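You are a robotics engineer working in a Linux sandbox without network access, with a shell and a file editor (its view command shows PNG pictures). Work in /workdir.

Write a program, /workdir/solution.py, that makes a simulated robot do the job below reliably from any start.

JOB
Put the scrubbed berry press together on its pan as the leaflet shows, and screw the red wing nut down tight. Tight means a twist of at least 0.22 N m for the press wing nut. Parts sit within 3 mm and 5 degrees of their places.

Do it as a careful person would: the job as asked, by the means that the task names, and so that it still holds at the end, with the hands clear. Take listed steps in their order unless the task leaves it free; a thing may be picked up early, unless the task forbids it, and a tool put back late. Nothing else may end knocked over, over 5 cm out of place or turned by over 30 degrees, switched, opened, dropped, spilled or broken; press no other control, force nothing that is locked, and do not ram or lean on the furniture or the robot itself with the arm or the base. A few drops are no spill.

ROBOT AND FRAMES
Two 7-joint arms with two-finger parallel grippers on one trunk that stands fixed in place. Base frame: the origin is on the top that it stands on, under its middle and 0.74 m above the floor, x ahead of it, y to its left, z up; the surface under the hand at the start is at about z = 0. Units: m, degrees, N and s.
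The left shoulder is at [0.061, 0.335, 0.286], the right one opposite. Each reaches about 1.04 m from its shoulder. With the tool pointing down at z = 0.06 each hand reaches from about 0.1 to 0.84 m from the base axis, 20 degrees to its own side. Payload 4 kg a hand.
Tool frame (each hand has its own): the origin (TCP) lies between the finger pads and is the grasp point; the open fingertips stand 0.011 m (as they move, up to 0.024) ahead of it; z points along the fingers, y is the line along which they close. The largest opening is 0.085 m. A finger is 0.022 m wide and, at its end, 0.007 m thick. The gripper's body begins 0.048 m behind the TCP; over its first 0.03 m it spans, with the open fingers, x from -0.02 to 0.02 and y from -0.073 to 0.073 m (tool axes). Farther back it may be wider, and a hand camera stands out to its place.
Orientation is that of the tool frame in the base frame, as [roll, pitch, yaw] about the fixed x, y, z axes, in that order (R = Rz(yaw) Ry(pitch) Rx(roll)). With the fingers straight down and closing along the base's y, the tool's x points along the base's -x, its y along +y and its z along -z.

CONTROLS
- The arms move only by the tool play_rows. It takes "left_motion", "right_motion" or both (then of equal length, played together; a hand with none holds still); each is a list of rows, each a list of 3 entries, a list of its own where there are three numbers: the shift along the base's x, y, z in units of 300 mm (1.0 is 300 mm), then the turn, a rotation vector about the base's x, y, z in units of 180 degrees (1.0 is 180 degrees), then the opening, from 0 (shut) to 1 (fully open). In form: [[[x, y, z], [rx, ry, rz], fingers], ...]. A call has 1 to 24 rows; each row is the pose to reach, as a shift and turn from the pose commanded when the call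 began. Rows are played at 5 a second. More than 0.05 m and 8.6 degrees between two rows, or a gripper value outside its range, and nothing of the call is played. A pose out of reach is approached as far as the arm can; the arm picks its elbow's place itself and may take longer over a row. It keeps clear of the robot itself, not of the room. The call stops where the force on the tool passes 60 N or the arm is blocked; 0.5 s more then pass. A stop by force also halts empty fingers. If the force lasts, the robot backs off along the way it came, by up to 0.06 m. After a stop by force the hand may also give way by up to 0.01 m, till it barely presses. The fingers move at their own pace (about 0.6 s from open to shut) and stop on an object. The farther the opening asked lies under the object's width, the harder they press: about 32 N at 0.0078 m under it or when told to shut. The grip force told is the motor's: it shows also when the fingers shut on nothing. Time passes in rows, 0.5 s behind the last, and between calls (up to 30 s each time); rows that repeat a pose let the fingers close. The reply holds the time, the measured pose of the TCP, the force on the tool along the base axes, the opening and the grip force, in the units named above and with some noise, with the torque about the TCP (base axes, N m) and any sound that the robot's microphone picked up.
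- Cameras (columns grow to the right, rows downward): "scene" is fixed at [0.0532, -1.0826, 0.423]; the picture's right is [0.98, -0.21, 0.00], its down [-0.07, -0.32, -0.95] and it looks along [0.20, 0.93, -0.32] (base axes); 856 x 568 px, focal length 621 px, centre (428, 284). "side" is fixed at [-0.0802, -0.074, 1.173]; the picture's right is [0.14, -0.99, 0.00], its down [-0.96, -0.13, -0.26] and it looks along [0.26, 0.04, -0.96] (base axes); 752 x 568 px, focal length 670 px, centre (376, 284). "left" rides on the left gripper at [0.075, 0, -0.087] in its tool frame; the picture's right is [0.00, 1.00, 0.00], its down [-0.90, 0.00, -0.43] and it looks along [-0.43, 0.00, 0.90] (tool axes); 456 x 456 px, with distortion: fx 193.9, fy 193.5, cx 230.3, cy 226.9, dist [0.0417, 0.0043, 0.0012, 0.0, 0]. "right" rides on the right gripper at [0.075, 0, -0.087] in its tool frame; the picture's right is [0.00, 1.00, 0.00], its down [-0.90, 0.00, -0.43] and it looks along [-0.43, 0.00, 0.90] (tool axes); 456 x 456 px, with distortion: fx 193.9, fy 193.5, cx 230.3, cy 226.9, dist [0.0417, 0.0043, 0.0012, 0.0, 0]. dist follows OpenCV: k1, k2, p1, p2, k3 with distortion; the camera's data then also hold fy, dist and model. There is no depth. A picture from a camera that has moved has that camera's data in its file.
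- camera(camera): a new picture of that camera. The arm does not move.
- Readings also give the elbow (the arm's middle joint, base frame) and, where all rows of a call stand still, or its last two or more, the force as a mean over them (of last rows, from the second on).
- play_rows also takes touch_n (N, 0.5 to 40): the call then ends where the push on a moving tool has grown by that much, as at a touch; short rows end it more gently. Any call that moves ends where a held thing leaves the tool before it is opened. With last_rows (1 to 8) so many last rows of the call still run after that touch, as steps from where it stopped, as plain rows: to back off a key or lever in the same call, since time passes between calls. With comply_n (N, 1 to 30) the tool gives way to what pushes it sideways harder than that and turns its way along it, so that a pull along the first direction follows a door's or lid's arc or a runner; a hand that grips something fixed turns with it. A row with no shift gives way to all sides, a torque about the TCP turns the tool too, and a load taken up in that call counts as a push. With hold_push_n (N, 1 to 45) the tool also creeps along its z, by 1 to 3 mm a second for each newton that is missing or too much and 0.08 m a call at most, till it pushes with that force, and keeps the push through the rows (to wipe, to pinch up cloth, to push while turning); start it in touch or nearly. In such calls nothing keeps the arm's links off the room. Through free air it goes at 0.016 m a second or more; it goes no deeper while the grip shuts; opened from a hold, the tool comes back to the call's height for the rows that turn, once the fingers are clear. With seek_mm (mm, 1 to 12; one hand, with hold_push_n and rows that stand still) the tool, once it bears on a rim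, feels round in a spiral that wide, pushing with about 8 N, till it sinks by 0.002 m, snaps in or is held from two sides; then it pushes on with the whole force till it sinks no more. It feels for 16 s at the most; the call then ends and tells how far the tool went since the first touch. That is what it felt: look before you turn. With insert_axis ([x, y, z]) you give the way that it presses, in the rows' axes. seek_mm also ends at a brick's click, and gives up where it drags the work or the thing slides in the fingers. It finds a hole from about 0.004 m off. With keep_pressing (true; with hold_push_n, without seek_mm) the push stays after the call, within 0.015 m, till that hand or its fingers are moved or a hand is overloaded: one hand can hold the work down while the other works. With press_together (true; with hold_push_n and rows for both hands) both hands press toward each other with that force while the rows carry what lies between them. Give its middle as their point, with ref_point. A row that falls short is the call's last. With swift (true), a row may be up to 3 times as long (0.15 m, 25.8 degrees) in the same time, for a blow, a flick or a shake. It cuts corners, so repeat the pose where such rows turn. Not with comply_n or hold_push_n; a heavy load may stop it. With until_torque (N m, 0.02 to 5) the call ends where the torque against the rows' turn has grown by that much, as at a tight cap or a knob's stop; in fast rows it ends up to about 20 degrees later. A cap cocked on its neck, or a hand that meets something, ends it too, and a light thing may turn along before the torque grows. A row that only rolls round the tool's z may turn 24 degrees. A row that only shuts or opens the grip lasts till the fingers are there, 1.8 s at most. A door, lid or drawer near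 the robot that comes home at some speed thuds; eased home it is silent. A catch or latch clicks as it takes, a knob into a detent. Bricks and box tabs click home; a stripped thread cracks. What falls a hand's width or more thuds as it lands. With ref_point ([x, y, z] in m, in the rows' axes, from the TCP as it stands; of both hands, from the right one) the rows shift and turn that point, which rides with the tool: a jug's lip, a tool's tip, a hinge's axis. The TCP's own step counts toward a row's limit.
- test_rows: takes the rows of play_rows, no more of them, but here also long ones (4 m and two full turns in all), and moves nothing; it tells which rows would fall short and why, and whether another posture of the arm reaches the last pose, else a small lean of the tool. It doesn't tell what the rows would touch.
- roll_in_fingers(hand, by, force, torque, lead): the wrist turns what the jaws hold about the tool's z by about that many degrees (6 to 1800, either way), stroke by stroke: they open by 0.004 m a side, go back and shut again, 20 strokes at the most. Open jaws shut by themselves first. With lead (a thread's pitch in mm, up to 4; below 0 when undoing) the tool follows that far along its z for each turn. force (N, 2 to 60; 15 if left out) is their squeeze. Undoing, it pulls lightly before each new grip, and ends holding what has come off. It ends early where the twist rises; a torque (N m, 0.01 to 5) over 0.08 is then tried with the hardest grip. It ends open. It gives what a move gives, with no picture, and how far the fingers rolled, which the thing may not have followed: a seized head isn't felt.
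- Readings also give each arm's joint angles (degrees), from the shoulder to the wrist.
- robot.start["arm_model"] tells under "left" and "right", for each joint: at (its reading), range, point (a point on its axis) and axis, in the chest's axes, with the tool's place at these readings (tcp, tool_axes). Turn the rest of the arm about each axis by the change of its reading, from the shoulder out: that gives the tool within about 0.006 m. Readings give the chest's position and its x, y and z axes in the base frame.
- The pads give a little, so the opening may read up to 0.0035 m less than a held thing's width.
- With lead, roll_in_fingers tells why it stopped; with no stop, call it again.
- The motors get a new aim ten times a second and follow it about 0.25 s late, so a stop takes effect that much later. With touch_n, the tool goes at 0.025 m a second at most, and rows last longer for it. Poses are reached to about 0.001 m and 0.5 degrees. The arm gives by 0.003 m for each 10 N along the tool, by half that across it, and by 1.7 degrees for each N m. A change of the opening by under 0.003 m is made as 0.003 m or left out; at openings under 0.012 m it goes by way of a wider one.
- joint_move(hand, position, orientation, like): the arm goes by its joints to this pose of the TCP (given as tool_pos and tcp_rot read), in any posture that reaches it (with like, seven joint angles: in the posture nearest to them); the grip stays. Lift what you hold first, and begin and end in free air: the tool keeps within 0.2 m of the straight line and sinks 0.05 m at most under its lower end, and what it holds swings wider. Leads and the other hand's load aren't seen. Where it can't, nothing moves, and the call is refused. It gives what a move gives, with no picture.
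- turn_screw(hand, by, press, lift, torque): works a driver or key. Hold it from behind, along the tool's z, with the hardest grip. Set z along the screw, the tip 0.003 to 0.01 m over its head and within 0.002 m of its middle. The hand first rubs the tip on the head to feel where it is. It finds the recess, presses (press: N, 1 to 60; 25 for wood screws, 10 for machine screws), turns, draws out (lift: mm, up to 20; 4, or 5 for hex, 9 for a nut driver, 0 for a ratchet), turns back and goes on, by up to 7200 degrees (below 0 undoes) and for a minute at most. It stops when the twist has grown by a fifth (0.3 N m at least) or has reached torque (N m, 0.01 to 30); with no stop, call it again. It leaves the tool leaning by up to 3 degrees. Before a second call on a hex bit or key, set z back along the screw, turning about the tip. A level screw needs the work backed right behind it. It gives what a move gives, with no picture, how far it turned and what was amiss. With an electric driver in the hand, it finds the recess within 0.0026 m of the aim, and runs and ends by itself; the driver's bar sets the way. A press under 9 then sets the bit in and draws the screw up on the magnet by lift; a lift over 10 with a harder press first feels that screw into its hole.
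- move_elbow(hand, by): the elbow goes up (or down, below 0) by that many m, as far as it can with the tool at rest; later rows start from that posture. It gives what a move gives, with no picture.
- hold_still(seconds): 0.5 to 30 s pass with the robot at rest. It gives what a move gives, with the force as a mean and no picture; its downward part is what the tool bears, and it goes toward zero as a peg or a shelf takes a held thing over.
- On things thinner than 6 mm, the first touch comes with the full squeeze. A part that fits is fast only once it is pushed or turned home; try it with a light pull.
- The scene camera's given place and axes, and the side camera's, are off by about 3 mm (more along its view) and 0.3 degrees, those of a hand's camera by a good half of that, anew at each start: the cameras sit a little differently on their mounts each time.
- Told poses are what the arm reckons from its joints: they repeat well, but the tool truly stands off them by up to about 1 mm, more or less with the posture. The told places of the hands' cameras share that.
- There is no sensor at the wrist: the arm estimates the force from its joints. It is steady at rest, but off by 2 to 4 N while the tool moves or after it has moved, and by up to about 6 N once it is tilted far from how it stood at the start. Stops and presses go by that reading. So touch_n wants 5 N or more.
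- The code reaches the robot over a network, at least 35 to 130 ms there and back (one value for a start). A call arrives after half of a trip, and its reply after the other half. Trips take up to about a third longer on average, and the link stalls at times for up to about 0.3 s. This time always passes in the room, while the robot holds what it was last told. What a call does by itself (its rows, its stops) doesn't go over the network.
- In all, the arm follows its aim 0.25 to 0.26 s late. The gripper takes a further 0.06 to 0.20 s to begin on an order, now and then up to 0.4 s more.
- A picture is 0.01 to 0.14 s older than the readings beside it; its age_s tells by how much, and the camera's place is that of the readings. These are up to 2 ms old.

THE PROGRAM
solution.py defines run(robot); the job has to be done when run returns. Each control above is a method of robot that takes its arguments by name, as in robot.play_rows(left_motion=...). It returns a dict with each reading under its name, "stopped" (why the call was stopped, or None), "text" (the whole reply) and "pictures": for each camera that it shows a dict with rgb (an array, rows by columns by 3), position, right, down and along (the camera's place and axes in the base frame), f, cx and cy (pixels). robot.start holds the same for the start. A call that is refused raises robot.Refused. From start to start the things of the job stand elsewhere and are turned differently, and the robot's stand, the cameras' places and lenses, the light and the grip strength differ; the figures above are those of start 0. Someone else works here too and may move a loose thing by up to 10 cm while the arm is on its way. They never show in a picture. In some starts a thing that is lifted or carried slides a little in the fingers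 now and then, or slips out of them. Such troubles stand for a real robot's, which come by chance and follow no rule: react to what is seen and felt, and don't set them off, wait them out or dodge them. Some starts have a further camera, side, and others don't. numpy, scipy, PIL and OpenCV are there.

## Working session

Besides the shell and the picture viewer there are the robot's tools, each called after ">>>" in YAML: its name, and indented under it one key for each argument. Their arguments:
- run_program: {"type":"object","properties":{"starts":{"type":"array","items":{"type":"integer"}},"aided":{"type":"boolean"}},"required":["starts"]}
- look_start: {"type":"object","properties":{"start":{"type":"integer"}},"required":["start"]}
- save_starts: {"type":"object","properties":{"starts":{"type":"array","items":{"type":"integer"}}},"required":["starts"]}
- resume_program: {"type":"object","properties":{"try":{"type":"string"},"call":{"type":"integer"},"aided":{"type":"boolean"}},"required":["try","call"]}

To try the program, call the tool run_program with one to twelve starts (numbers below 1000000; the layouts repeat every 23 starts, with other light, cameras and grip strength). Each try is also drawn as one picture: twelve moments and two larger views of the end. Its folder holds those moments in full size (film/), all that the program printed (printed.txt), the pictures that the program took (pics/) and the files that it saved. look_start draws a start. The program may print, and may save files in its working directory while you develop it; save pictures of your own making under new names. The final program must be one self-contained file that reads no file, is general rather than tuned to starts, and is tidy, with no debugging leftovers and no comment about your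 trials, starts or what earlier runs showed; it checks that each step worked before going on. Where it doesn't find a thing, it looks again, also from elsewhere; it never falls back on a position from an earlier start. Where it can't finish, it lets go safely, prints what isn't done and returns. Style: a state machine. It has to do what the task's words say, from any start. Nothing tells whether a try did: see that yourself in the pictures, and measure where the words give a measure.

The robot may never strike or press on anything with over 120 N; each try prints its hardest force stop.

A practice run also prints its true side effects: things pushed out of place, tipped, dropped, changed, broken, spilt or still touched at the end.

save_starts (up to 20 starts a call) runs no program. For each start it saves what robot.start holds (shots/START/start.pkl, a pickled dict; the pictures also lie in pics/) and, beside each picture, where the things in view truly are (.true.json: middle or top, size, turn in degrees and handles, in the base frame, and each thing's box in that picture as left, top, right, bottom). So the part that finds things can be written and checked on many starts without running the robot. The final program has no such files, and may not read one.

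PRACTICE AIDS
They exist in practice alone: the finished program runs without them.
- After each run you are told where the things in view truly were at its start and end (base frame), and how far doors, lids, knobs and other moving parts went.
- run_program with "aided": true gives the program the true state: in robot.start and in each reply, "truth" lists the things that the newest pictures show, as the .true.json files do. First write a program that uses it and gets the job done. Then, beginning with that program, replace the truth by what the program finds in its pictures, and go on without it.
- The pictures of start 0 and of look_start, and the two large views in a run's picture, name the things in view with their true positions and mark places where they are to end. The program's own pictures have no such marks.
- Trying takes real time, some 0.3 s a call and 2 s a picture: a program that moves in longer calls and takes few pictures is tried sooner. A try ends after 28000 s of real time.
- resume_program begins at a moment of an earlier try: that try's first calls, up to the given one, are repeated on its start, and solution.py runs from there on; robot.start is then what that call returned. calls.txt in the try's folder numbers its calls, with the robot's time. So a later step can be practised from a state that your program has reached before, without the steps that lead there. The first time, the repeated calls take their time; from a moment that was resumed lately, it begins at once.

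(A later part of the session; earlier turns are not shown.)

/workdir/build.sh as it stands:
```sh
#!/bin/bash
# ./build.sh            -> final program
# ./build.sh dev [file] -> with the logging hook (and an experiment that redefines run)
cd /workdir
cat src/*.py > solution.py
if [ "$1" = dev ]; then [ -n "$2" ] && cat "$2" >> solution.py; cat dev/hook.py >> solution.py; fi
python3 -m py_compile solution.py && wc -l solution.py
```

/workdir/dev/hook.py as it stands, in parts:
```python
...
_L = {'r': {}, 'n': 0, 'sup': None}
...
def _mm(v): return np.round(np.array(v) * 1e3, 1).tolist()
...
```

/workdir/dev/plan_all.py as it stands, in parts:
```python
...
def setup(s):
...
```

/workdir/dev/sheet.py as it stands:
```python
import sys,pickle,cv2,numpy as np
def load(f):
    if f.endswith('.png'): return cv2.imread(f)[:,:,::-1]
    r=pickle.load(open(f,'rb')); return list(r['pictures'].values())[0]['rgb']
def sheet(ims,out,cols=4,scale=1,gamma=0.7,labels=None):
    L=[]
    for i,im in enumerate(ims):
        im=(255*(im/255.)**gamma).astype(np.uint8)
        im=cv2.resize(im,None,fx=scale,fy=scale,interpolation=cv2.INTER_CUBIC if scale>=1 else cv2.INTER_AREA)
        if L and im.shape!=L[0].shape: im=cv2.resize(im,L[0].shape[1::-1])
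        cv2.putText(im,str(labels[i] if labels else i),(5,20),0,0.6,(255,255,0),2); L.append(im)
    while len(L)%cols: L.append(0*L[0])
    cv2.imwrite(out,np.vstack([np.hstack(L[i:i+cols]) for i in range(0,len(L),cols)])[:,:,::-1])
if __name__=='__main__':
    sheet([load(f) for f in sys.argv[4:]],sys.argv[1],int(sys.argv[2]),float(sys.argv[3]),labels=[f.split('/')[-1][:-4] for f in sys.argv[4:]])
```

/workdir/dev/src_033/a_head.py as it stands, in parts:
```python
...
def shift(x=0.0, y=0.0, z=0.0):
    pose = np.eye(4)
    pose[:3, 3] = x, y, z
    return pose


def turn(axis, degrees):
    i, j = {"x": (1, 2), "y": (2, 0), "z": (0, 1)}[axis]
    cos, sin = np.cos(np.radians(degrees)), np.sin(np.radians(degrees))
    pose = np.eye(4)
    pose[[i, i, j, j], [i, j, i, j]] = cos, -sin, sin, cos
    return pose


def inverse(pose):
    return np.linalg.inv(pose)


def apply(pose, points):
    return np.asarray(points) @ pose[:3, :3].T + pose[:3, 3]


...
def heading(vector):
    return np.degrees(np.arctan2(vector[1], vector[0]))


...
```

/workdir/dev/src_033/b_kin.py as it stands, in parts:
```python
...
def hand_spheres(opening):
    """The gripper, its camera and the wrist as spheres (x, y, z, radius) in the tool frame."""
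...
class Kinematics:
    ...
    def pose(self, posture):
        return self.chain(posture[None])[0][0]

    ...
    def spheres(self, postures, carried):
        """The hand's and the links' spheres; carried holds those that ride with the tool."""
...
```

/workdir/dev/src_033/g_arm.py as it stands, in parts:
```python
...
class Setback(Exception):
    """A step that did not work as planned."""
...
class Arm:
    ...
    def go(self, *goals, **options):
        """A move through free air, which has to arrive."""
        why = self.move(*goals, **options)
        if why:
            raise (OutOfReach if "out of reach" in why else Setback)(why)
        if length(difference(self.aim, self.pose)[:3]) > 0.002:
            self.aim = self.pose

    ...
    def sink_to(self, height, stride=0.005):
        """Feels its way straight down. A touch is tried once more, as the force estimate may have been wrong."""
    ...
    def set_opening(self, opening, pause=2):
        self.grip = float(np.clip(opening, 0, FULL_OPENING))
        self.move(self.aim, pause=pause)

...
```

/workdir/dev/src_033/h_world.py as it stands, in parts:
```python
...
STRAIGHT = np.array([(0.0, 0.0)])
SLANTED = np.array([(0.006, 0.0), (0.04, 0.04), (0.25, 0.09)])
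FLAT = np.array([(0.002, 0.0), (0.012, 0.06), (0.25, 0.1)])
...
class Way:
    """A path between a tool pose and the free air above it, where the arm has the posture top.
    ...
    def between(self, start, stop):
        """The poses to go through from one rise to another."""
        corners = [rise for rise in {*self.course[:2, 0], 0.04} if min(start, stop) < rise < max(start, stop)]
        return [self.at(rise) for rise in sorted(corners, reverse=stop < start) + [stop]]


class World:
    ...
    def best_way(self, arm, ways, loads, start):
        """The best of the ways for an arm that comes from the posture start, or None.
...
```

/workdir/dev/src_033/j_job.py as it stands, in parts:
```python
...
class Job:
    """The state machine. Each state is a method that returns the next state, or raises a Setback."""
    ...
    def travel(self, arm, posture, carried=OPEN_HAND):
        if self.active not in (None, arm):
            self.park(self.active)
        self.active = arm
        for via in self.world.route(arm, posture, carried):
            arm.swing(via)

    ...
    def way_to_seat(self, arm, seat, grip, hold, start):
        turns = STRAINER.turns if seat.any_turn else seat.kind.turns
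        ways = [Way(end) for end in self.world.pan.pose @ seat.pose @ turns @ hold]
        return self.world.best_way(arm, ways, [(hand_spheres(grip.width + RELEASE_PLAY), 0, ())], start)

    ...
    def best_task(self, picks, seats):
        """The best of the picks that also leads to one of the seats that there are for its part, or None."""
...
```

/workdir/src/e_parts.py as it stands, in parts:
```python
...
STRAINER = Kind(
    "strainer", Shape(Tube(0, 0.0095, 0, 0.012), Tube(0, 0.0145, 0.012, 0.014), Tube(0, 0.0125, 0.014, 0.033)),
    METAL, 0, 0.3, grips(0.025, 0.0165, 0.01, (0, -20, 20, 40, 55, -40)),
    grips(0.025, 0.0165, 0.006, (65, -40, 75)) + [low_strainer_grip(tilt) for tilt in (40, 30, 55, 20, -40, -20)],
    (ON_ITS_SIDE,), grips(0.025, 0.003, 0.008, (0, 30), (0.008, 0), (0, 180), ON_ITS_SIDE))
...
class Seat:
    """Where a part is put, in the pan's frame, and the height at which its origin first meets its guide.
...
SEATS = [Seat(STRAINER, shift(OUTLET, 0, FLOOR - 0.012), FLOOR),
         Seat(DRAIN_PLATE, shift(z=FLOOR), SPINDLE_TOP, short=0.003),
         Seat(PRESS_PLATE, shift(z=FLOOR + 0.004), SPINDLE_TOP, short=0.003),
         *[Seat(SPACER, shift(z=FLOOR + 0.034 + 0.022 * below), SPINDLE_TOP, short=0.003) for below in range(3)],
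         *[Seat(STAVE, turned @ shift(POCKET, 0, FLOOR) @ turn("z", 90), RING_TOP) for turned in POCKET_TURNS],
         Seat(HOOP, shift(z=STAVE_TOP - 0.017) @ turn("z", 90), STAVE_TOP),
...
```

```bash
cd /workdir; cat > dev/x13.py <<'EOF'


# ---- experiment: the strainer is stood under the pan's rim, and forgotten
Job.open_seats = property(lambda s: [seat for seat in SEATS[:1] if not any(p.seat is seat for p in s.parts)])
_x = dict(stage=0)
_choose13, _check13 = Job.choose, Job.check
def choose(self):
    part = next(p for p in self.parts if p.kind is STRAINER)
    if _x['stage'] == 0:
        _x['old'] = part.pose.copy()
        picks = self.picks([part], STRAINER.spare_grips[3:], (STRAIGHT, SLANTED, FLAT))
        centre, to_pan = self.world.pan.pose[:3, 3], inverse(self.world.pan.pose)
        def ways_to(arm, seat, grip, hold, start):
            ways = [Way(end, FLAT) for end in self.world.pan.pose @ seat.pose @ STRAINER.turns @ hold]
            body = part.spheres(hold)
            return self.world.best_way(arm, ways, [(hand_spheres(grip.width + 0.014), 0, ()), (body, 0.0, [part])], start)
        for r in (0.111, 0.115, 0.119):
            near = heading(part.middle - centre)
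            spots = [centre + apply(turn('z', near + a), (r, 0, 0)) for a in (0, 15, -15, 30, -30, 45, -45)]
            seats = [Seat(STRAINER, to_pan @ shift(*s[:2], 0.0015), 0.0, True, 0.005) for s in spots]
            self.way_to_seat = ways_to
            task = self.best_task(picks, lambda p: seats)
            if task: break
        print('@%d DROP under rim' % _L['n'], r, bool(task))
        _x['stage'] = 1
        if task:
            self.task = task
            _x['carry'] = True
            return self.approach
        del self.way_to_seat
    return _choose13(self)
_carry13 = Job.carry
def carry(self):
    if not _x.pop('carry', False):
        self.__dict__.pop('way_to_seat', None)
        return _carry13(self)
    task, arm = self.task, self.task.arm
    way = self.way_to_seat(arm, task.seat, task.grip, task.hold, arm.posture)
    del self.way_to_seat
    if not way: raise Setback('x13 no way')
    task.way = way
    self.travel(arm, way.top, np.vstack([hand_spheres(task.grip.width), task.part.spheres(task.hold)]))
    arm.go(*way.between(1, 0.03), pause=1)
    arm.go(*way.between(0.03, 0), stride=0.006, pause=1)
    arm.sink_to(way.end[2, 3] - 0.002)
    arm.set_opening(task.grip.width + 0.014)
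    arm.go(*way.between(0, 0.04), stride=0.006)
    arm.go(*way.between(0.04, 1))
    print('@%d DROP placed' % _L['n'], _mm((way.end @ inverse(task.hold))[:3, 3]))
    task.part.pose, task.hold = _x['old'], None
    self.world.things.append(task.part)
    return self.choose
Job.choose, Job.carry = choose, carry
EOF
./build.sh dev dev/x13.py; cd dev; cat > t102.py <<'EOF'
from plan_all import *
for s in map(int,sys.argv[1:]):
    j=setup(s); t0=time.time()
    j.choose(); t=j.task
    print(s, t.arm.hand, (STRAINER.grips+STRAINER.spare_grips).index(t.grip), np.round((j.world.pan.pose@t.seat.pose)[:3,3],3), round(time.time()-t0))
EOF
head -20 common.py fake.py
```

```text
2355 solution.py
==> common.py <==
import sys,pickle,glob,json,time,os
sys.path.insert(0,'/workdir/dev')
exec(''.join(open(f).read() for f in sorted(glob.glob('/workdir/src/*.py'))),globals())
from sheet import sheet
from geo import ld,plane,ortho,onz
np.set_printoptions(precision=4,suppress=True,linewidth=200)
def overlay(view,bodies,scale=3,crop=None,others=(),col=(0,255,255)):
    im=cv2.resize(np.clip(view.image,0,255).astype(np.uint8),None,fx=scale,fy=scale,interpolation=cv2.INTER_CUBIC)
    m=cv2.resize(view.clear,None,fx=scale,fy=scale)<0.5; im[m,2]=np.minimum(255,im[m,2].astype(int)+40)
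    for b in bodies:
        e=b.visible_edges(view,[o for o in others if o is not b])
        for u in view.project(apply(b.pose,e[:,:3])): cv2.circle(im,tuple(((u+.5)*scale-.5).round().astype(int).tolist()),1 if scale>2 else 0,col,-1)
    if crop:
        c=(view.project(bodies[0].middle)*scale).astype(int); h=crop*scale//2
        im=np.pad(im,((2*h,2*h),(2*h,2*h),(0,0))); c=np.clip(c,-h,456*scale+h)+2*h; im=im[c[1]-h:c[1]+h,c[0]-h:c[0]+h]
    return im
def records(run):
    out=[]
    with open(f'{run}/log.pkl','rb') as f:
        while True:

==> fake.py <==
"""A kinematic stand-in for dry runs of the planning code."""
from common import *
class Fake:
    class Refused(Exception): pass
    def __init__(s,start):
        s.start=start; s.v=dict(start); s.k={h:Kinematics(start,h) for h in('left','right')}; s.n=0
    def setq(s,h,q):
        T=s.k[h].pose(q); s.v[h+'_joint angles']=np.degrees(q).tolist(); s.v[h+'_tool_pos']=T[:3,3].tolist(); s.v[h+'_tcp_rot']=Rotation.from_matrix(T[:3,:3]).as_euler('xyz',degrees=True).tolist()
    def joint_move(s,hand,position,orientation,like):
        s.n+=1; s.setq(hand,np.radians(like)); print('  jm',hand,np.round(like),np.round(position,3)); return dict(s.v)
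    def camera(s,camera): return {'pictures':{camera:s.start['pictures'][camera]}}
def snaps(run):
    out=[]
    with open(f'/workdir/runs/{run}/snap.pkl','rb') as f:
        while True:
            try: s=pickle.load(f)
            except (EOFError,pickle.UnpicklingError): return out
            if s: out.append(s)
_R={}
def recs(run):
```

>>> run_program:
  starts: [86,68,1,4,7,12,19,20]
  aided: true

```text
start 86: the program ran to its end; ended at 309 s after 139 calls; force stops 0; side effects: none; picture: runs/035_start86/film.png
truly, at the start (base frame, m): outlet strainer middle [0.144, 0.12, 0.018], turned 149.0 degrees; drain plate middle [0.127, -0.001, 0.01], turned 16.0 degrees; wooden press plate middle [0.137, -0.209, 0.015], turned 61.0 degrees; spacer block middle [0.277, -0.006, 0.011], turned -7.0 degrees; spacer block middle [0.419, -0.002, 0.011], turned -92.0 degrees; spacer block middle [0.281, -0.112, 0.011], turned 170.0 degrees; thrust collar middle [0.398, -0.181, 0.005], turned -76.0 degrees; oak stave middle [0.298, 0.409, 0.054], turned -82.0 degrees; oak stave middle [0.344, 0.415, 0.054], turned -82.0 degrees; oak stave middle [0.389, 0.422, 0.054], turned -82.0 degrees; oak stave middle [0.435, 0.428, 0.054], turned -82.0 degrees; oak stave middle [0.307, 0.344, 0.054], turned -82.0 degrees; oak stave middle [0.353, 0.35, 0.054], turned -82.0 degrees; oak stave middle [0.398, 0.356, 0.054], turned -82.0 degrees; oak stave middle [0.444, 0.362, 0.054], turned -82.0 degrees; basket hoop middle [0.327, 0.584, 0.022], turned -179.0 degrees
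truly, at the end (base frame, m): outlet strainer middle [0.224, 0.174, 0.061], turned -16.0 degrees; drain plate middle [0.127, -0.001, 0.01], turned 16.0 degrees; wooden press plate middle [0.137, -0.209, 0.015], turned 61.0 degrees; spacer block middle [0.277, -0.006, 0.011], turned -7.0 degrees; spacer block middle [0.419, -0.002, 0.011], turned -92.0 degrees; spacer block middle [0.281, -0.112, 0.011], turned 170.0 degrees; thrust collar middle [0.398, -0.181, 0.005], turned -76.0 degrees; oak stave middle [0.298, 0.409, 0.054], turned -82.0 degrees; oak stave middle [0.344, 0.415, 0.054], turned -82.0 degrees; oak stave middle [0.389, 0.422, 0.054], turned -82.0 degrees; oak stave middle [0.435, 0.428, 0.054], turned -82.0 degrees; oak stave middle [0.307, 0.344, 0.054], turned -82.0 degrees; oak stave middle [0.353, 0.35, 0.054], turned -82.0 degrees; oak stave middle [0.398, 0.356, 0.054], turned -82.0 degrees; oak stave middle [0.444, 0.362, 0.054], turned -82.0 degrees; basket hoop middle [0.327, 0.584, 0.022], turned -179.0 degrees

start 68: the program ran to its end; ended at 276 s after 133 calls; force stops 0; side effects: none; picture: runs/035_start68/film.png
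truly, at the start (base frame, m): outlet strainer middle [0.456, -0.147, 0.018], turned -159.0 degrees; drain plate middle [0.158, -0.241, 0.01], turned 89.0 degrees; wooden press plate middle [0.176, -0.472, 0.015], turned -118.0 degrees; spacer block middle [0.333, -0.435, 0.011], turned -159.0 degrees; spacer block middle [0.213, -0.339, 0.011], turned -119.0 degrees; spacer block middle [0.386, -0.219, 0.011], turned -174.0 degrees; thrust collar middle [0.339, -0.323, 0.005], turned -115.0 degrees; oak stave middle [0.135, 0.111, 0.054], turned -66.0 degrees; oak stave middle [0.177, 0.129, 0.054], turned -66.0 degrees; oak stave middle [0.219, 0.148, 0.054], turned -66.0 degrees; oak stave middle [0.261, 0.166, 0.054], turned -66.0 degrees; oak stave middle [0.161, 0.05, 0.054], turned -66.0 degrees; oak stave middle [0.203, 0.069, 0.054], turned -66.0 degrees; oak stave middle [0.245, 0.087, 0.054], turned -66.0 degrees; oak stave middle [0.288, 0.105, 0.054], turned -66.0 degrees; basket hoop middle [0.372, 0.341, 0.022], turned -11.0 degrees
truly, at the end (base frame, m): outlet strainer middle [0.224, -0.076, 0.061], turned -84.0 degrees; drain plate middle [0.158, -0.241, 0.01], turned 89.0 degrees; wooden press plate middle [0.176, -0.472, 0.015], turned -118.0 degrees; spacer block middle [0.333, -0.435, 0.011], turned -159.0 degrees; spacer block middle [0.213, -0.339, 0.011], turned -119.0 degrees; spacer block middle [0.386, -0.219, 0.011], turned -174.0 degrees; thrust collar middle [0.339, -0.323, 0.005], turned -115.0 degrees; oak stave middle [0.135, 0.111, 0.054], turned -66.0 degrees; oak stave middle [0.177, 0.129, 0.054], turned -66.0 degrees; oak stave middle [0.219, 0.148, 0.054], turned -66.0 degrees; oak stave middle [0.261, 0.166, 0.054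], turned -66.0 degrees; oak stave middle [0.161, 0.05, 0.054], turned -66.0 degrees; oak stave middle [0.203, 0.069, 0.054], turned -66.0 degrees; oak stave middle [0.245, 0.087, 0.054], turned -66.0 degrees; oak stave middle [0.288, 0.105, 0.054], turned -66.0 degrees; basket hoop middle [0.372, 0.341, 0.022], turned -11.0 degrees

start 1: the program ran to its end; ended at 920 s after 457 calls; force stops 0; side effects: none; picture: runs/035_start1/film.png
truly, at the start (base frame, m): outlet strainer middle [0.199, -0.27, 0.018], turned 151.0 degrees; drain plate middle [0.257, -0.413, 0.01], turned -34.0 degrees; wooden press plate middle [0.227, -0.573, 0.015], turned -120.0 degrees; spacer block middle [0.497, -0.352, 0.011], turned 105.0 degrees; spacer block middle [0.441, -0.19, 0.011], turned -91.0 degrees; spacer block middle [0.332, -0.292, 0.011], turned 60.0 degrees; thrust collar middle [0.581, -0.35, 0.005], turned -69.0 degrees; oak stave middle [0.124, 0.108, 0.054], turned -91.0 degrees; oak stave middle [0.17, 0.107, 0.054], turned -91.0 degrees; oak stave middle [0.216, 0.107, 0.054], turned -91.0 degrees; oak stave middle [0.262, 0.106, 0.054], turned -91.0 degrees; oak stave middle [0.123, 0.042, 0.054], turned -91.0 degrees; oak stave middle [0.169, 0.041, 0.054], turned -91.0 degrees; oak stave middle [0.215, 0.041, 0.054], turned -91.0 degrees; oak stave middle [0.261, 0.04, 0.054], turned -91.0 degrees; basket hoop middle [0.367, 0.343, 0.022], turned -69.0 degrees
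truly, at the end (base frame, m): outlet strainer middle [0.225, -0.126, 0.061], turned -17.0 degrees; drain plate middle [0.257, -0.413, 0.01], turned -34.0 degrees; wooden press plate middle [0.227, -0.573, 0.015], turned -120.0 degrees; spacer block middle [0.497, -0.352, 0.011], turned 105.0 degrees; spacer block middle [0.441, -0.19, 0.011], turned -91.0 degrees; spacer block middle [0.332, -0.292, 0.011], turned 60.0 degrees; thrust collar middle [0.581, -0.35, 0.005], turned -69.0 degrees; oak stave middle [0.124, 0.108, 0.054], turned -90.0 degrees; oak stave middle [0.17, 0.107, 0.054], turned -91.0 degrees; oak stave middle [0.216, 0.107, 0.054], turned -91.0 degrees; oak stave middle [0.262, 0.106, 0.054], turned -91.0 degrees; oak stave middle [0.123, 0.041, 0.054], turned -91.0 degrees; oak stave middle [0.169, 0.041, 0.054], turned -91.0 degrees; oak stave middle [0.215, 0.041, 0.054], turned -91.0 degrees; oak stave middle [0.261, 0.04, 0.054], turned -91.0 degrees; basket hoop middle [0.367, 0.343, 0.022], turned -69.0 degrees

start 4: the program ran to its end; ended at 1044 s after 510 calls; force stops 0; side effects: none; picture: runs/035_start4/film.png
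truly, at the start (base frame, m): outlet strainer middle [0.279, -0.146, 0.018], turned 86.0 degrees; drain plate middle [0.117, -0.125, 0.01], turned 106.0 degrees; wooden press plate middle [0.377, -0.184, 0.015], turned -141.0 degrees; spacer block middle [0.473, 0.007, 0.011], turned 174.0 degrees; spacer block middle [0.095, 0.064, 0.011], turned 90.0 degrees; spacer block middle [0.652, -0.042, 0.011], turned -65.0 degrees; thrust collar middle [0.276, -0.002, 0.005], turned 159.0 degrees; oak stave middle [0.351, 0.402, 0.054], turned -122.0 degrees; oak stave middle [0.39, 0.377, 0.054], turned -122.0 degrees; oak stave middle [0.429, 0.353, 0.054], turned -122.0 degrees; oak stave middle [0.468, 0.328, 0.054], turned -122.0 degrees; oak stave middle [0.316, 0.346, 0.054], turned -122.0 degrees; oak stave middle [0.355, 0.322, 0.054], turned -122.0 degrees; oak stave middle [0.394, 0.297, 0.054], turned -122.0 degrees; oak stave middle [0.433, 0.273, 0.054], turned -122.0 degrees; basket hoop middle [0.202, 0.58, 0.022], turned -35.0 degrees
truly, at the end (base frame, m): outlet strainer middle [0.384, 0.088, 0.018], turned 56.0 degrees; drain plate middle [0.117, -0.125, 0.01], turned 106.0 degrees; wooden press plate middle [0.377, -0.184, 0.015], turned -141.0 degrees; spacer block middle [0.473, 0.007, 0.011], turned 174.0 degrees; spacer block middle [0.095, 0.064, 0.011], turned 90.0 degrees; spacer block middle [0.652, -0.042, 0.011], turned -65.0 degrees; thrust collar middle [0.276, -0.002, 0.005], turned 159.0 degrees; oak stave middle [0.351, 0.402, 0.054], turned -122.0 degrees; oak stave middle [0.39, 0.377, 0.054], turned -122.0 degrees; oak stave middle [0.429, 0.353, 0.054], turned -122.0 degrees; oak stave middle [0.468, 0.328, 0.054], turned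 -122.0 degrees; oak stave middle [0.316, 0.346, 0.054], turned -122.0 degrees; oak stave middle [0.355, 0.322, 0.054], turned -122.0 degrees; oak stave middle [0.394, 0.297, 0.054], turned -122.0 degrees; oak stave middle [0.433, 0.273, 0.054], turned -122.0 degrees; basket hoop middle [0.202, 0.58, 0.022], turned -35.0 degrees

start 7: the program ran to its end; ended at 982 s after 466 calls; force stops 0; side effects: none; picture: runs/035_start7/film.png
truly, at the start (base frame, m): outlet strainer middle [0.279, -0.235, 0.018], turned 163.0 degrees; drain plate middle [0.139, -0.195, 0.01], turned -56.0 degrees; wooden press plate middle [0.141, -0.473, 0.015], turned 91.0 degrees; spacer block middle [0.154, 0.072, 0.011], turned -96.0 degrees; spacer block middle [0.443, -0.183, 0.011], turned -56.0 degrees; spacer block middle [0.464, -0.361, 0.011], turned -25.0 degrees; thrust collar middle [0.252, -0.313, 0.005], turned -139.0 degrees; oak stave middle [0.295, 0.123, 0.054], turned -83.0 degrees; oak stave middle [0.341, 0.129, 0.054], turned -83.0 degrees; oak stave middle [0.387, 0.134, 0.054], turned -83.0 degrees; oak stave middle [0.432, 0.14, 0.054], turned -83.0 degrees; oak stave middle [0.303, 0.058, 0.054], turned -83.0 degrees; oak stave middle [0.349, 0.063, 0.054], turned -83.0 degrees; oak stave middle [0.395, 0.069, 0.054], turned -83.0 degrees; oak stave middle [0.44, 0.074, 0.054], turned -83.0 degrees; basket hoop middle [0.327, 0.388, 0.022], turned 71.0 degrees
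truly, at the end (base frame, m): outlet strainer middle [0.224, -0.075, 0.061], turned 178.0 degrees; drain plate middle [0.139, -0.195, 0.01], turned -56.0 degrees; wooden press plate middle [0.141, -0.473, 0.015], turned 91.0 degrees; spacer block middle [0.154, 0.072, 0.011], turned -96.0 degrees; spacer block middle [0.443, -0.183, 0.011], turned -56.0 degrees; spacer block middle [0.464, -0.361, 0.011], turned -25.0 degrees; thrust collar middle [0.252, -0.313, 0.005], turned -139.0 degrees; oak stave middle [0.295, 0.123, 0.054], turned -83.0 degrees; oak stave middle [0.341, 0.129, 0.054], turned -83.0 degrees; oak stave middle [0.387, 0.134, 0.054], turned -83.0 degrees; oak stave middle [0.432, 0.14, 0.054], turned -83.0 degrees; oak stave middle [0.303, 0.058, 0.054], turned -83.0 degrees; oak stave middle [0.349, 0.063, 0.054], turned -83.0 degrees; oak stave middle [0.395, 0.069, 0.054], turned -83.0 degrees; oak stave middle [0.44, 0.074, 0.054], turned -83.0 degrees; basket hoop middle [0.327, 0.388, 0.022], turned 71.0 degrees

start 12: the program ran to its end; ended at 893 s after 448 calls; force stops 0; side effects: none; picture: runs/035_start12/film.png
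truly, at the start (base frame, m): outlet strainer middle [0.17, -0.156, 0.018], turned -106.0 degrees; drain plate middle [0.341, -0.305, 0.01], turned 123.0 degrees; wooden press plate middle [0.245, -0.466, 0.015], turned 77.0 degrees; spacer block middle [0.441, -0.115, 0.011], turned 179.0 degrees; spacer block middle [0.1, -0.043, 0.011], turned 57.0 degrees; spacer block middle [0.219, -0.307, 0.011], turned -22.0 degrees; thrust collar middle [0.521, -0.474, 0.005], turned 132.0 degrees; oak stave middle [0.263, 0.222, 0.054], turned -117.0 degrees; oak stave middle [0.304, 0.201, 0.054], turned -117.0 degrees; oak stave middle [0.345, 0.18, 0.054], turned -117.0 degrees; oak stave middle [0.386, 0.16, 0.054], turned -117.0 degrees; oak stave middle [0.233, 0.163, 0.054], turned -117.0 degrees; oak stave middle [0.274, 0.142, 0.054], turned -117.0 degrees; oak stave middle [0.315, 0.121, 0.054], turned -117.0 degrees; oak stave middle [0.356, 0.101, 0.054], turned -117.0 degrees; basket hoop middle [0.271, 0.424, 0.022], turned 56.0 degrees
truly, at the end (base frame, m): outlet strainer middle [0.309, -0.137, 0.018], turned -152.0 degrees; drain plate middle [0.341, -0.305, 0.01], turned 123.0 degrees; wooden press plate middle [0.245, -0.466, 0.015], turned 77.0 degrees; spacer block middle [0.441, -0.115, 0.011], turned 179.0 degrees; spacer block middle [0.1, -0.043, 0.011], turned 57.0 degrees; spacer block middle [0.219, -0.307, 0.011], turned -22.0 degrees; thrust collar middle [0.521, -0.474, 0.005], turned 132.0 degrees; oak stave middle [0.263, 0.222, 0.054], turned -117.0 degrees; oak stave middle [0.304, 0.201, 0.054], turned -117.0 degrees; oak stave middle [0.345, 0.18, 0.054], turned -117.0 degrees; oak stave middle [0.386, 0.16, 0.054], turned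 -117.0 degrees; oak stave middle [0.233, 0.163, 0.054], turned -117.0 degrees; oak stave middle [0.274, 0.142, 0.054], turned -117.0 degrees; oak stave middle [0.315, 0.121, 0.054], turned -117.0 degrees; oak stave middle [0.356, 0.101, 0.054], turned -117.0 degrees; basket hoop middle [0.271, 0.424, 0.022], turned 56.0 degrees

start 19: the program ran to its end; ended at 641 s after 326 calls; force stops 0; side effects: none; picture: runs/035_start19/film.png
truly, at the start (base frame, m): outlet strainer middle [0.198, 0.075, 0.018], turned -39.0 degrees; drain plate middle [0.089, -0.121, 0.01], turned 27.0 degrees; wooden press plate middle [0.227, -0.278, 0.015], turned -161.0 degrees; spacer block middle [0.626, -0.143, 0.011], turned 163.0 degrees; spacer block middle [0.493, 0.006, 0.011], turned 169.0 degrees; spacer block middle [0.128, 0.168, 0.011], turned 176.0 degrees; thrust collar middle [0.41, -0.187, 0.005], turned -94.0 degrees; oak stave middle [0.189, 0.444, 0.054], turned -91.0 degrees; oak stave middle [0.235, 0.443, 0.054], turned -91.0 degrees; oak stave middle [0.281, 0.442, 0.054], turned -91.0 degrees; oak stave middle [0.327, 0.441, 0.054], turned -91.0 degrees; oak stave middle [0.188, 0.378, 0.054], turned -91.0 degrees; oak stave middle [0.234, 0.377, 0.054], turned -91.0 degrees; oak stave middle [0.28, 0.376, 0.054], turned -91.0 degrees; oak stave middle [0.326, 0.375, 0.054], turned -91.0 degrees; basket hoop middle [0.274, 0.598, 0.022], turned -79.0 degrees
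truly, at the end (base frame, m): outlet strainer middle [0.225, 0.176, 0.061], turned 157.0 degrees; drain plate middle [0.089, -0.121, 0.01], turned 27.0 degrees; wooden press plate middle [0.227, -0.278, 0.015], turned -161.0 degrees; spacer block middle [0.626, -0.143, 0.011], turned 163.0 degrees; spacer block middle [0.493, 0.006, 0.011], turned 169.0 degrees; spacer block middle [0.128, 0.168, 0.011], turned 176.0 degrees; thrust collar middle [0.41, -0.187, 0.005], turned -94.0 degrees; oak stave middle [0.189, 0.444, 0.054], turned -91.0 degrees; oak stave middle [0.235, 0.443, 0.054], turned -91.0 degrees; oak stave middle [0.281, 0.442, 0.054], turned -91.0 degrees; oak stave middle [0.327, 0.441, 0.054], turned -91.0 degrees; oak stave middle [0.188, 0.378, 0.054], turned -91.0 degrees; oak stave middle [0.234, 0.377, 0.054], turned -91.0 degrees; oak stave middle [0.28, 0.376, 0.054], turned -91.0 degrees; oak stave middle [0.326, 0.375, 0.054], turned -91.0 degrees; basket hoop middle [0.274, 0.598, 0.022], turned -79.0 degrees

start 20: the program ran to its end; ended at 1037 s after 498 calls; force stops 0; side effects: none; picture: runs/035_start20/film.png
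truly, at the start (base frame, m): outlet strainer middle [0.256, -0.198, 0.018], turned 45.0 degrees; drain plate middle [0.149, -0.038, 0.01], turned -16.0 degrees; wooden press plate middle [0.162, -0.182, 0.015], turned -162.0 degrees; spacer block middle [0.28, -0.032, 0.011], turned 119.0 degrees; spacer block middle [0.427, -0.004, 0.011], turned 65.0 degrees; spacer block middle [0.387, -0.215, 0.011], turned 126.0 degrees; thrust collar middle [0.53, -0.123, 0.005], turned 131.0 degrees; oak stave middle [0.272, 0.402, 0.054], turned -94.0 degrees; oak stave middle [0.317, 0.399, 0.054], turned -94.0 degrees; oak stave middle [0.363, 0.396, 0.054], turned -94.0 degrees; oak stave middle [0.409, 0.392, 0.054], turned -94.0 degrees; oak stave middle [0.267, 0.336, 0.054], turned -94.0 degrees; oak stave middle [0.313, 0.333, 0.054], turned -94.0 degrees; oak stave middle [0.359, 0.33, 0.054], turned -94.0 degrees; oak stave middle [0.405, 0.327, 0.054], turned -94.0 degrees; basket hoop middle [0.418, 0.62, 0.022], turned -35.0 degrees
truly, at the end (base frame, m): outlet strainer middle [0.355, 0.072, 0.018], turned 15.0 degrees; drain plate middle [0.149, -0.038, 0.01], turned -16.0 degrees; wooden press plate middle [0.162, -0.182, 0.015], turned -162.0 degrees; spacer block middle [0.28, -0.032, 0.011], turned 119.0 degrees; spacer block middle [0.427, -0.004, 0.011], turned 65.0 degrees; spacer block middle [0.387, -0.215, 0.011], turned 126.0 degrees; thrust collar middle [0.53, -0.123, 0.005], turned 131.0 degrees; oak stave middle [0.216, 0.427, 0.054], turned -100.0 degrees; oak stave middle [0.26, 0.419, 0.054], turned -100.0 degrees; oak stave middle [0.306, 0.412, 0.054], turned -100.0 degrees; oak stave middle [0.351, 0.404, 0.054], turned -100.0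 degrees; oak stave middle [0.204, 0.362, 0.054], turned -100.0 degrees; oak stave middle [0.249, 0.354, 0.054], turned -100.0 degrees; oak stave middle [0.289, 0.348, 0.054], turned -100.0 degrees; oak stave middle [0.34, 0.339, 0.054], turned -100.0 degrees; basket hoop middle [0.418, 0.62, 0.022], turned -35.0 degrees
```

```bash
cd /workdir; for s in 86 68 1 4 7 12 19 20; do echo == $s; grep -E 'CHOOSE|DROP|Setback| search |Not done|put together|sight ' runs/035_start$s/printed.txt | cut -c1-150 | head -22; done
```

```text
== 86
@39 DROP under rim 0.115 True
@39 CHOOSE strainer ASIDE right grip 12 course 0.0 tilt 0 to tilt 0 cost 0.9 [143.2, 120.8] cpu 45
@43 sight strainer True [0.65, 38.0] [-0.1, -0.5] err [-1.0, 0.3, -1.5] tilt 0
@45 sight strainer True [0.61, 52.0] [0.3, -0.4] err [-0.7, -0.1, -1.5] tilt 0
@47 sight strainer True [0.51, 57.0] [0.2, -0.2] err [-0.5, -0.3, -1.5] tilt 0
@60 DROP placed [204.8, 140.5, 1.5]
@60 CHOOSE strainer 0 right grip 0 course 0.0 tilt 0 to tilt 0 cost 0.6 [143.2, 120.8] cpu 48
@63 sight strainer False [0.01, 46.0] [0.0, 0.0]
Setback in approach: the strainer is not where it was
@81 search strainer [205.0, 141.5, 16.5] tilt 0 err [-1.0, 0.5, -1.5] tilt 0
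@81 CHOOSE strainer ASIDE right grip 10 course 0.002 tilt 0 to tilt 0 cost 1.8 [205.0, 141.5] cpu 58
@84 sight strainer True [0.57, 25.0] [-0.2, -0.2] err [-1.2, 0.3, -1.5] tilt 0
@86 sight strainer True [0.62, 48.0] [0.2, -0.2] err [-1.0, 0.1, -1.5] tilt 0
@88 sight strainer True [0.49, 9.0] [0.0, 0.0] err [-1.0, 0.1, -1.5] tilt 0
@105 sight strainer True [0.64, 31.0] [0.5, 0.3] err [0.5, 0.7, -1.5] tilt 0
@106 CHOOSE strainer 0 right grip 1 course 0.0 tilt 0 to tilt 0 cost 0.5 [540.5, -224.3] cpu 60
@110 sight strainer True [0.46, 66.0] [-0.1, -1.2] err [0.4, -0.5, -1.5] tilt 0
@112 sight strainer True [0.45, 81.0] [0.1, -0.1] err [0.5, -0.6, -1.5] tilt 0
@114 sight strainer True [0.53, 98.0] [-0.0, -0.0] err [0.5, -0.6, -1.5] tilt 0
@135 sight strainer True [0.7, 49.0] [0.1, -0.7] err [0.9, 0.3, -1.1] tilt 0
The press is put together. Its wing nut is down and took 0.00 N m.
== 68
@38 DROP under rim 0.115 True
@38 CHOOSE strainer ASIDE right grip 12 course 0.0 tilt 0 to tilt 0 cost 1.0 [456.4, -147.5] cpu 44
@42 sight strainer True [0.66, 36.0] [-0.2, 0.3] err [0.2, -0.2, -1.5] tilt 0
@44 sight strainer True [0.51, 48.0] [0.1, 0.0] err [0.3, -0.2, -1.5] tilt 0
@46 sight strainer True [0.71, 56.0] [0.1, -0.0] err [0.4, -0.2, -1.5] tilt 0
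@56 DROP placed [417.0, -127.4, 1.5]
@56 CHOOSE strainer 0 right grip 0 course 0.0 tilt 0 to tilt 0 cost 0.6 [456.4, -147.5] cpu 46
@59 sight strainer False [0.05, 46.0] [0.0, 0.0]
Setback in approach: the strainer is not where it was
@76 search strainer [417.0, -127.0, 16.5] tilt 0 err [-0.0, -0.0, -1.5] tilt 0
@76 CHOOSE strainer ASIDE right grip 9 course 0.002 tilt 0 to tilt 0 cost 1.7 [417.0, -127.0] cpu 56
@80 sight strainer True [0.62, 26.0] [0.0, -0.1] err [0.0, -0.1, -1.5] tilt 0
@82 sight strainer True [0.62, 50.0] [0.1, 0.0] err [0.2, -0.1, -1.5] tilt 0
@84 sight strainer True [0.72, 28.0] [-0.1, 0.1] err [0.1, -0.0, -1.5] tilt 0
@103 sight strainer True [0.72, 40.0] [-0.2, 0.0] err [-0.2, -0.2, -1.5] tilt 0
@104 CHOOSE strainer 0 right grip 0 course 0.0 tilt 0 to tilt 0 cost 0.6 [459.8, -515.2] cpu 58
@107 sight strainer True [0.56, 46.0] [-0.1, -0.6] err [-0.3, -0.8, -1.5] tilt 0
@109 sight strainer True [0.53, 63.0] [-0.0, 0.2] err [-0.3, -0.6, -1.5] tilt 0
@111 sight strainer True [0.67, 75.0] [-0.0, 0.1] err [-0.4, -0.5, -1.5] tilt 0
@128 sight strainer True [0.78, 44.0] [0.4, -0.5] err [0.6, 0.1, -1.4] tilt 0
The press is put together. Its wing nut is down and took 0.00 N m.
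== 1
@38 DROP under rim 0.111 True
@38 CHOOSE strainer ASIDE left grip 9 course 0.006 tilt 0 to tilt 0 cost 2.0 [198.8, -270.7] cpu 43
@44 sight strainer True [0.45, 39.0] [0.2, 1.5] err [-0.0, 0.8, -1.5] tilt 0
@46 sight strainer True [0.43, 57.0] [0.1, -0.1] err [0.0, 0.7, -1.5] tilt 0
@48 sight strainer True [0.65, 42.0] [0.1, -0.1] err [0.1, 0.5, -1.5] tilt 0
@58 DROP placed [211.7, -165.9, 1.5]
@58 CHOOSE strainer 0 left grip 1 course 0.0 tilt 0 to tilt 0 cost 0.6 [198.8, -270.7] cpu 45
@62 sight strainer False [0.01, 55.0] [0.0, 0.0]
Setback in approach: the strainer is not where it was
Setback in search: the strainer was not found
Setback in search: the strainer was not found
Setback in search: the strainer was not found
Setback in search: the strainer was not found
Setback in search: the strainer was not found
Setback in search: the strainer was not found
Setback in search: the strainer was not found
Setback in search: the strainer was not found
Setback in search: the strainer was not found
@398 search strainer [211.1, -166.6, 16.5] tilt 0 err [-0.9, -0.6, -1.5] tilt 0
@398 CHOOSE strainer ASIDE left grip 9 course 0.002 tilt 0 to tilt 0 cost 2.4 [211.1, -166.6] cpu 76
@403 sight strainer True [0.54, 28.0] [-5.6, 0.1] err [-6.4, -0.5, -1.5] tilt 0
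@405 sight strainer True [0.41, 54.0] [-0.3, -0.1] err [-6.7, -0.6, -1.5] tilt 0
== 4
@37 DROP under rim 0.111 True
@37 CHOOSE strainer ASIDE right grip 9 course 0.0 tilt 0 to tilt 0 cost 1.0 [279.3, -145.7] cpu 43
@41 sight strainer True [0.63, 33.0] [-0.5, -0.4] err [-0.2, -0.2, -1.5] tilt 0
@43 sight strainer True [0.7, 42.0] [0.3, -0.1] err [0.1, -0.3, -1.5] tilt 0
@45 sight strainer True [0.58, 43.0] [0.0, 0.0] err [0.1, -0.3, -1.5] tilt 0
@55 DROP placed [384.3, 88.2, 1.5]
@55 CHOOSE strainer 0 right grip 1 course 0.0 tilt 0 to tilt 0 cost 0.7 [279.3, -145.7] cpu 46
@58 sight strainer False [0.01, 64.0] [0.0, 0.0]
Setback in approach: the strainer is not where it was
Setback in search: the strainer was not found
Setback in search: the strainer was not found
Setback in search: the strainer was not found
Setback in search: the strainer was not found
Setback in search: the strainer was not found
Setback in search: the strainer was not found
Setback in search: the strainer was not found
Setback in search: the strainer was not found
Setback in search: the strainer was not found
Setback in search: the strainer was not found
Setback in search: the strainer was not found
Setback in search: the strainer was not found
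Setback in search: the strainer was not found
== 7
@37 DROP under rim 0.111 True
@37 CHOOSE strainer ASIDE right grip 9 course 0.0 tilt 0 to tilt 0 cost 1.2 [280.0, -235.1] cpu 40
@44 sight strainer True [0.54, 31.0] [-0.5, 0.1] err [0.5, 0.1, -1.5] tilt 0
@46 sight strainer True [0.61, 39.0] [0.0, -0.2] err [0.5, -0.1, -1.5] tilt 0
@48 sight strainer True [0.63, 43.0] [-0.1, 0.1] err [0.5, -0.0, -1.5] tilt 0
@58 DROP placed [348.7, -180.8, 1.5]
@58 CHOOSE strainer 0 left grip 0 course 0.0 tilt 0 to tilt 0 cost 0.8 [280.0, -235.1] cpu 42
@64 sight strainer False [0.0, 40.0] [0.0, 0.0]
Setback in approach: the strainer is not where it was
Setback in search: the strainer was not found
Setback in search: the strainer was not found
Setback in search: the strainer was not found
Setback in search: the strainer was not found
Setback in search: the strainer was not found
Setback in search: the strainer was not found
@286 search strainer [349.1, -180.2, 16.5] tilt 0 err [1.1, 0.8, -1.5] tilt 0
@286 CHOOSE strainer ASIDE right grip 6 course 0.002 tilt 0 to tilt 0 cost 1.5 [349.1, -180.2] cpu 66
@294 sight strainer False [0.27, 28.0] [0.0, 0.0] err [1.1, 0.8, -1.5] tilt 0
Setback in approach: the strainer is not where it was
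Setback in search: the strainer was not found
Setback in search: the strainer was not found
Setback in search: the strainer was not found
== 12
@37 DROP under rim 0.111 True
@37 CHOOSE strainer ASIDE right grip 9 course 0.0 tilt 0 to tilt 0 cost 1.5 [170.1, -156.6] cpu 40
@42 sight strainer True [0.59, 31.0] [0.4, 1.2] err [0.6, 0.6, -1.5] tilt 0
@44 sight strainer True [0.58, 37.0] [-0.2, -0.4] err [0.4, 0.2, -1.5] tilt 0
@46 sight strainer True [0.61, 41.0] [-0.2, 0.1] err [0.2, 0.3, -1.5] tilt 0
@56 DROP placed [309.1, -136.0, 1.5]
@56 CHOOSE strainer 0 left grip 0 course 0.0 tilt 0 to tilt 0 cost 0.7 [170.1, -156.6] cpu 43
@63 sight strainer False [0.02, 40.0] [0.0, 0.0]
Setback in approach: the strainer is not where it was
Setback in search: the strainer was not found
Setback in search: the strainer was not found
Setback in search: the strainer was not found
Setback in search: the strainer was not found
Setback in search: the strainer was not found
Setback in search: the strainer was not found
Setback in search: the strainer was not found
Setback in search: the strainer was not found
Setback in search: the strainer was not found
Setback in search: the strainer was not found
@419 search strainer [309.8, -136.5, 16.5] tilt 0 err [0.8, 0.5, -1.5] tilt 0
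@419 CHOOSE strainer ASIDE right grip 6 course 0.002 tilt 0 to tilt 0 cost 1.9 [309.8, -136.5] cpu 75
@426 sight strainer False [0.26, 28.0] [0.0, 0.0] err [0.8, 0.5, -1.5] tilt 0
== 19
@38 DROP under rim 0.111 True
@38 CHOOSE strainer ASIDE left grip 10 course 0.0 tilt 0 to tilt 0 cost 1.3 [196.3, 76.7] cpu 41
@44 sight strainer True [0.59, 31.0] [0.8, -1.6] err [-0.9, 0.0, -1.5] tilt 0
@46 sight strainer True [0.6, 31.0] [0.3, -0.1] err [-0.6, -0.1, -1.5] tilt 0
@48 sight strainer True [0.61, 31.0] [-0.0, 0.3] err [-0.6, 0.2, -1.5] tilt 0
@58 DROP placed [304.5, 64.3, 1.5]
@58 CHOOSE strainer 0 right grip 0 course 0.0 tilt 0 to tilt 0 cost 0.8 [196.3, 76.7] cpu 43
@64 sight strainer False [0.01, 40.0] [0.0, 0.0]
Setback in approach: the strainer is not where it was
Setback in search: the strainer was not found
Setback in search: the strainer was not found
Setback in search: the strainer was not found
Setback in search: the strainer was not found
Setback in search: the strainer was not found
@261 search strainer [251.2, -11.0, 13.9] tilt 96 err [0.2, -0.0, -0.1] tilt 96
@261 CHOOSE strainer ASIDE left grip 6 course 0.0 tilt 96 to tilt 0 cost 0.8 [260.6, 2.3] cpu 61
@267 sight strainer True [0.04, 150.0] [0.0, 0.0] err [0.2, -0.0, -0.1] tilt 96
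@269 sight strainer True [0.04, 150.0] [0.0, 0.0] err [0.2, -0.0, -0.1] tilt 96
@271 sight strainer True [0.04, 150.0] [0.0, 0.0] err [0.2, -0.0, -0.1] tilt 96
@289 sight strainer True [0.69, 59.0] [1.0, -0.7] err [-1.5, 0.0, -1.5] tilt 0
@290 CHOOSE strainer 0 right grip 1 course 0.0 tilt 0 to tilt 0 cost 0.6 [539.5, -266.0] cpu 63
@297 sight strainer True [0.4, 52.0] [2.1, -0.4] err [0.7, -0.4, -1.5] tilt 0
== 20
@36 DROP under rim 0.111 True
@36 CHOOSE strainer ASIDE right grip 9 course 0.0 tilt 0 to tilt 0 cost 1.1 [255.8, -199.0] cpu 45
@42 sight strainer True [0.62, 31.0] [0.1, 0.4] err [-0.1, -0.7, -1.5] tilt 0
@44 sight strainer True [0.54, 40.0] [0.3, -0.1] err [0.2, -0.7, -1.5] tilt 0
@46 sight strainer True [0.64, 43.0] [0.1, 0.1] err [0.3, -0.6, -1.5] tilt 0
@56 DROP placed [354.9, 70.6, 1.5]
@56 CHOOSE strainer 0 right grip 1 course 0.0 tilt 0 to tilt 0 cost 0.7 [255.8, -199.0] cpu 47
@59 sight strainer False [0.03, 56.0] [0.0, 0.0]
Setback in approach: the strainer is not where it was
Setback in search: the strainer was not found
Setback in search: the strainer was not found
Setback in search: the strainer was not found
Setback in search: the strainer was not found
Setback in search: the strainer was not found
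Setback in search: the strainer was not found
Setback in search: the strainer was not found
Setback in search: the strainer was not found
Setback in search: the strainer was not found
Setback in search: the strainer was not found
Setback in search: the strainer was not found
Setback in search: the strainer was not found
Setback in search: the strainer was not found
```

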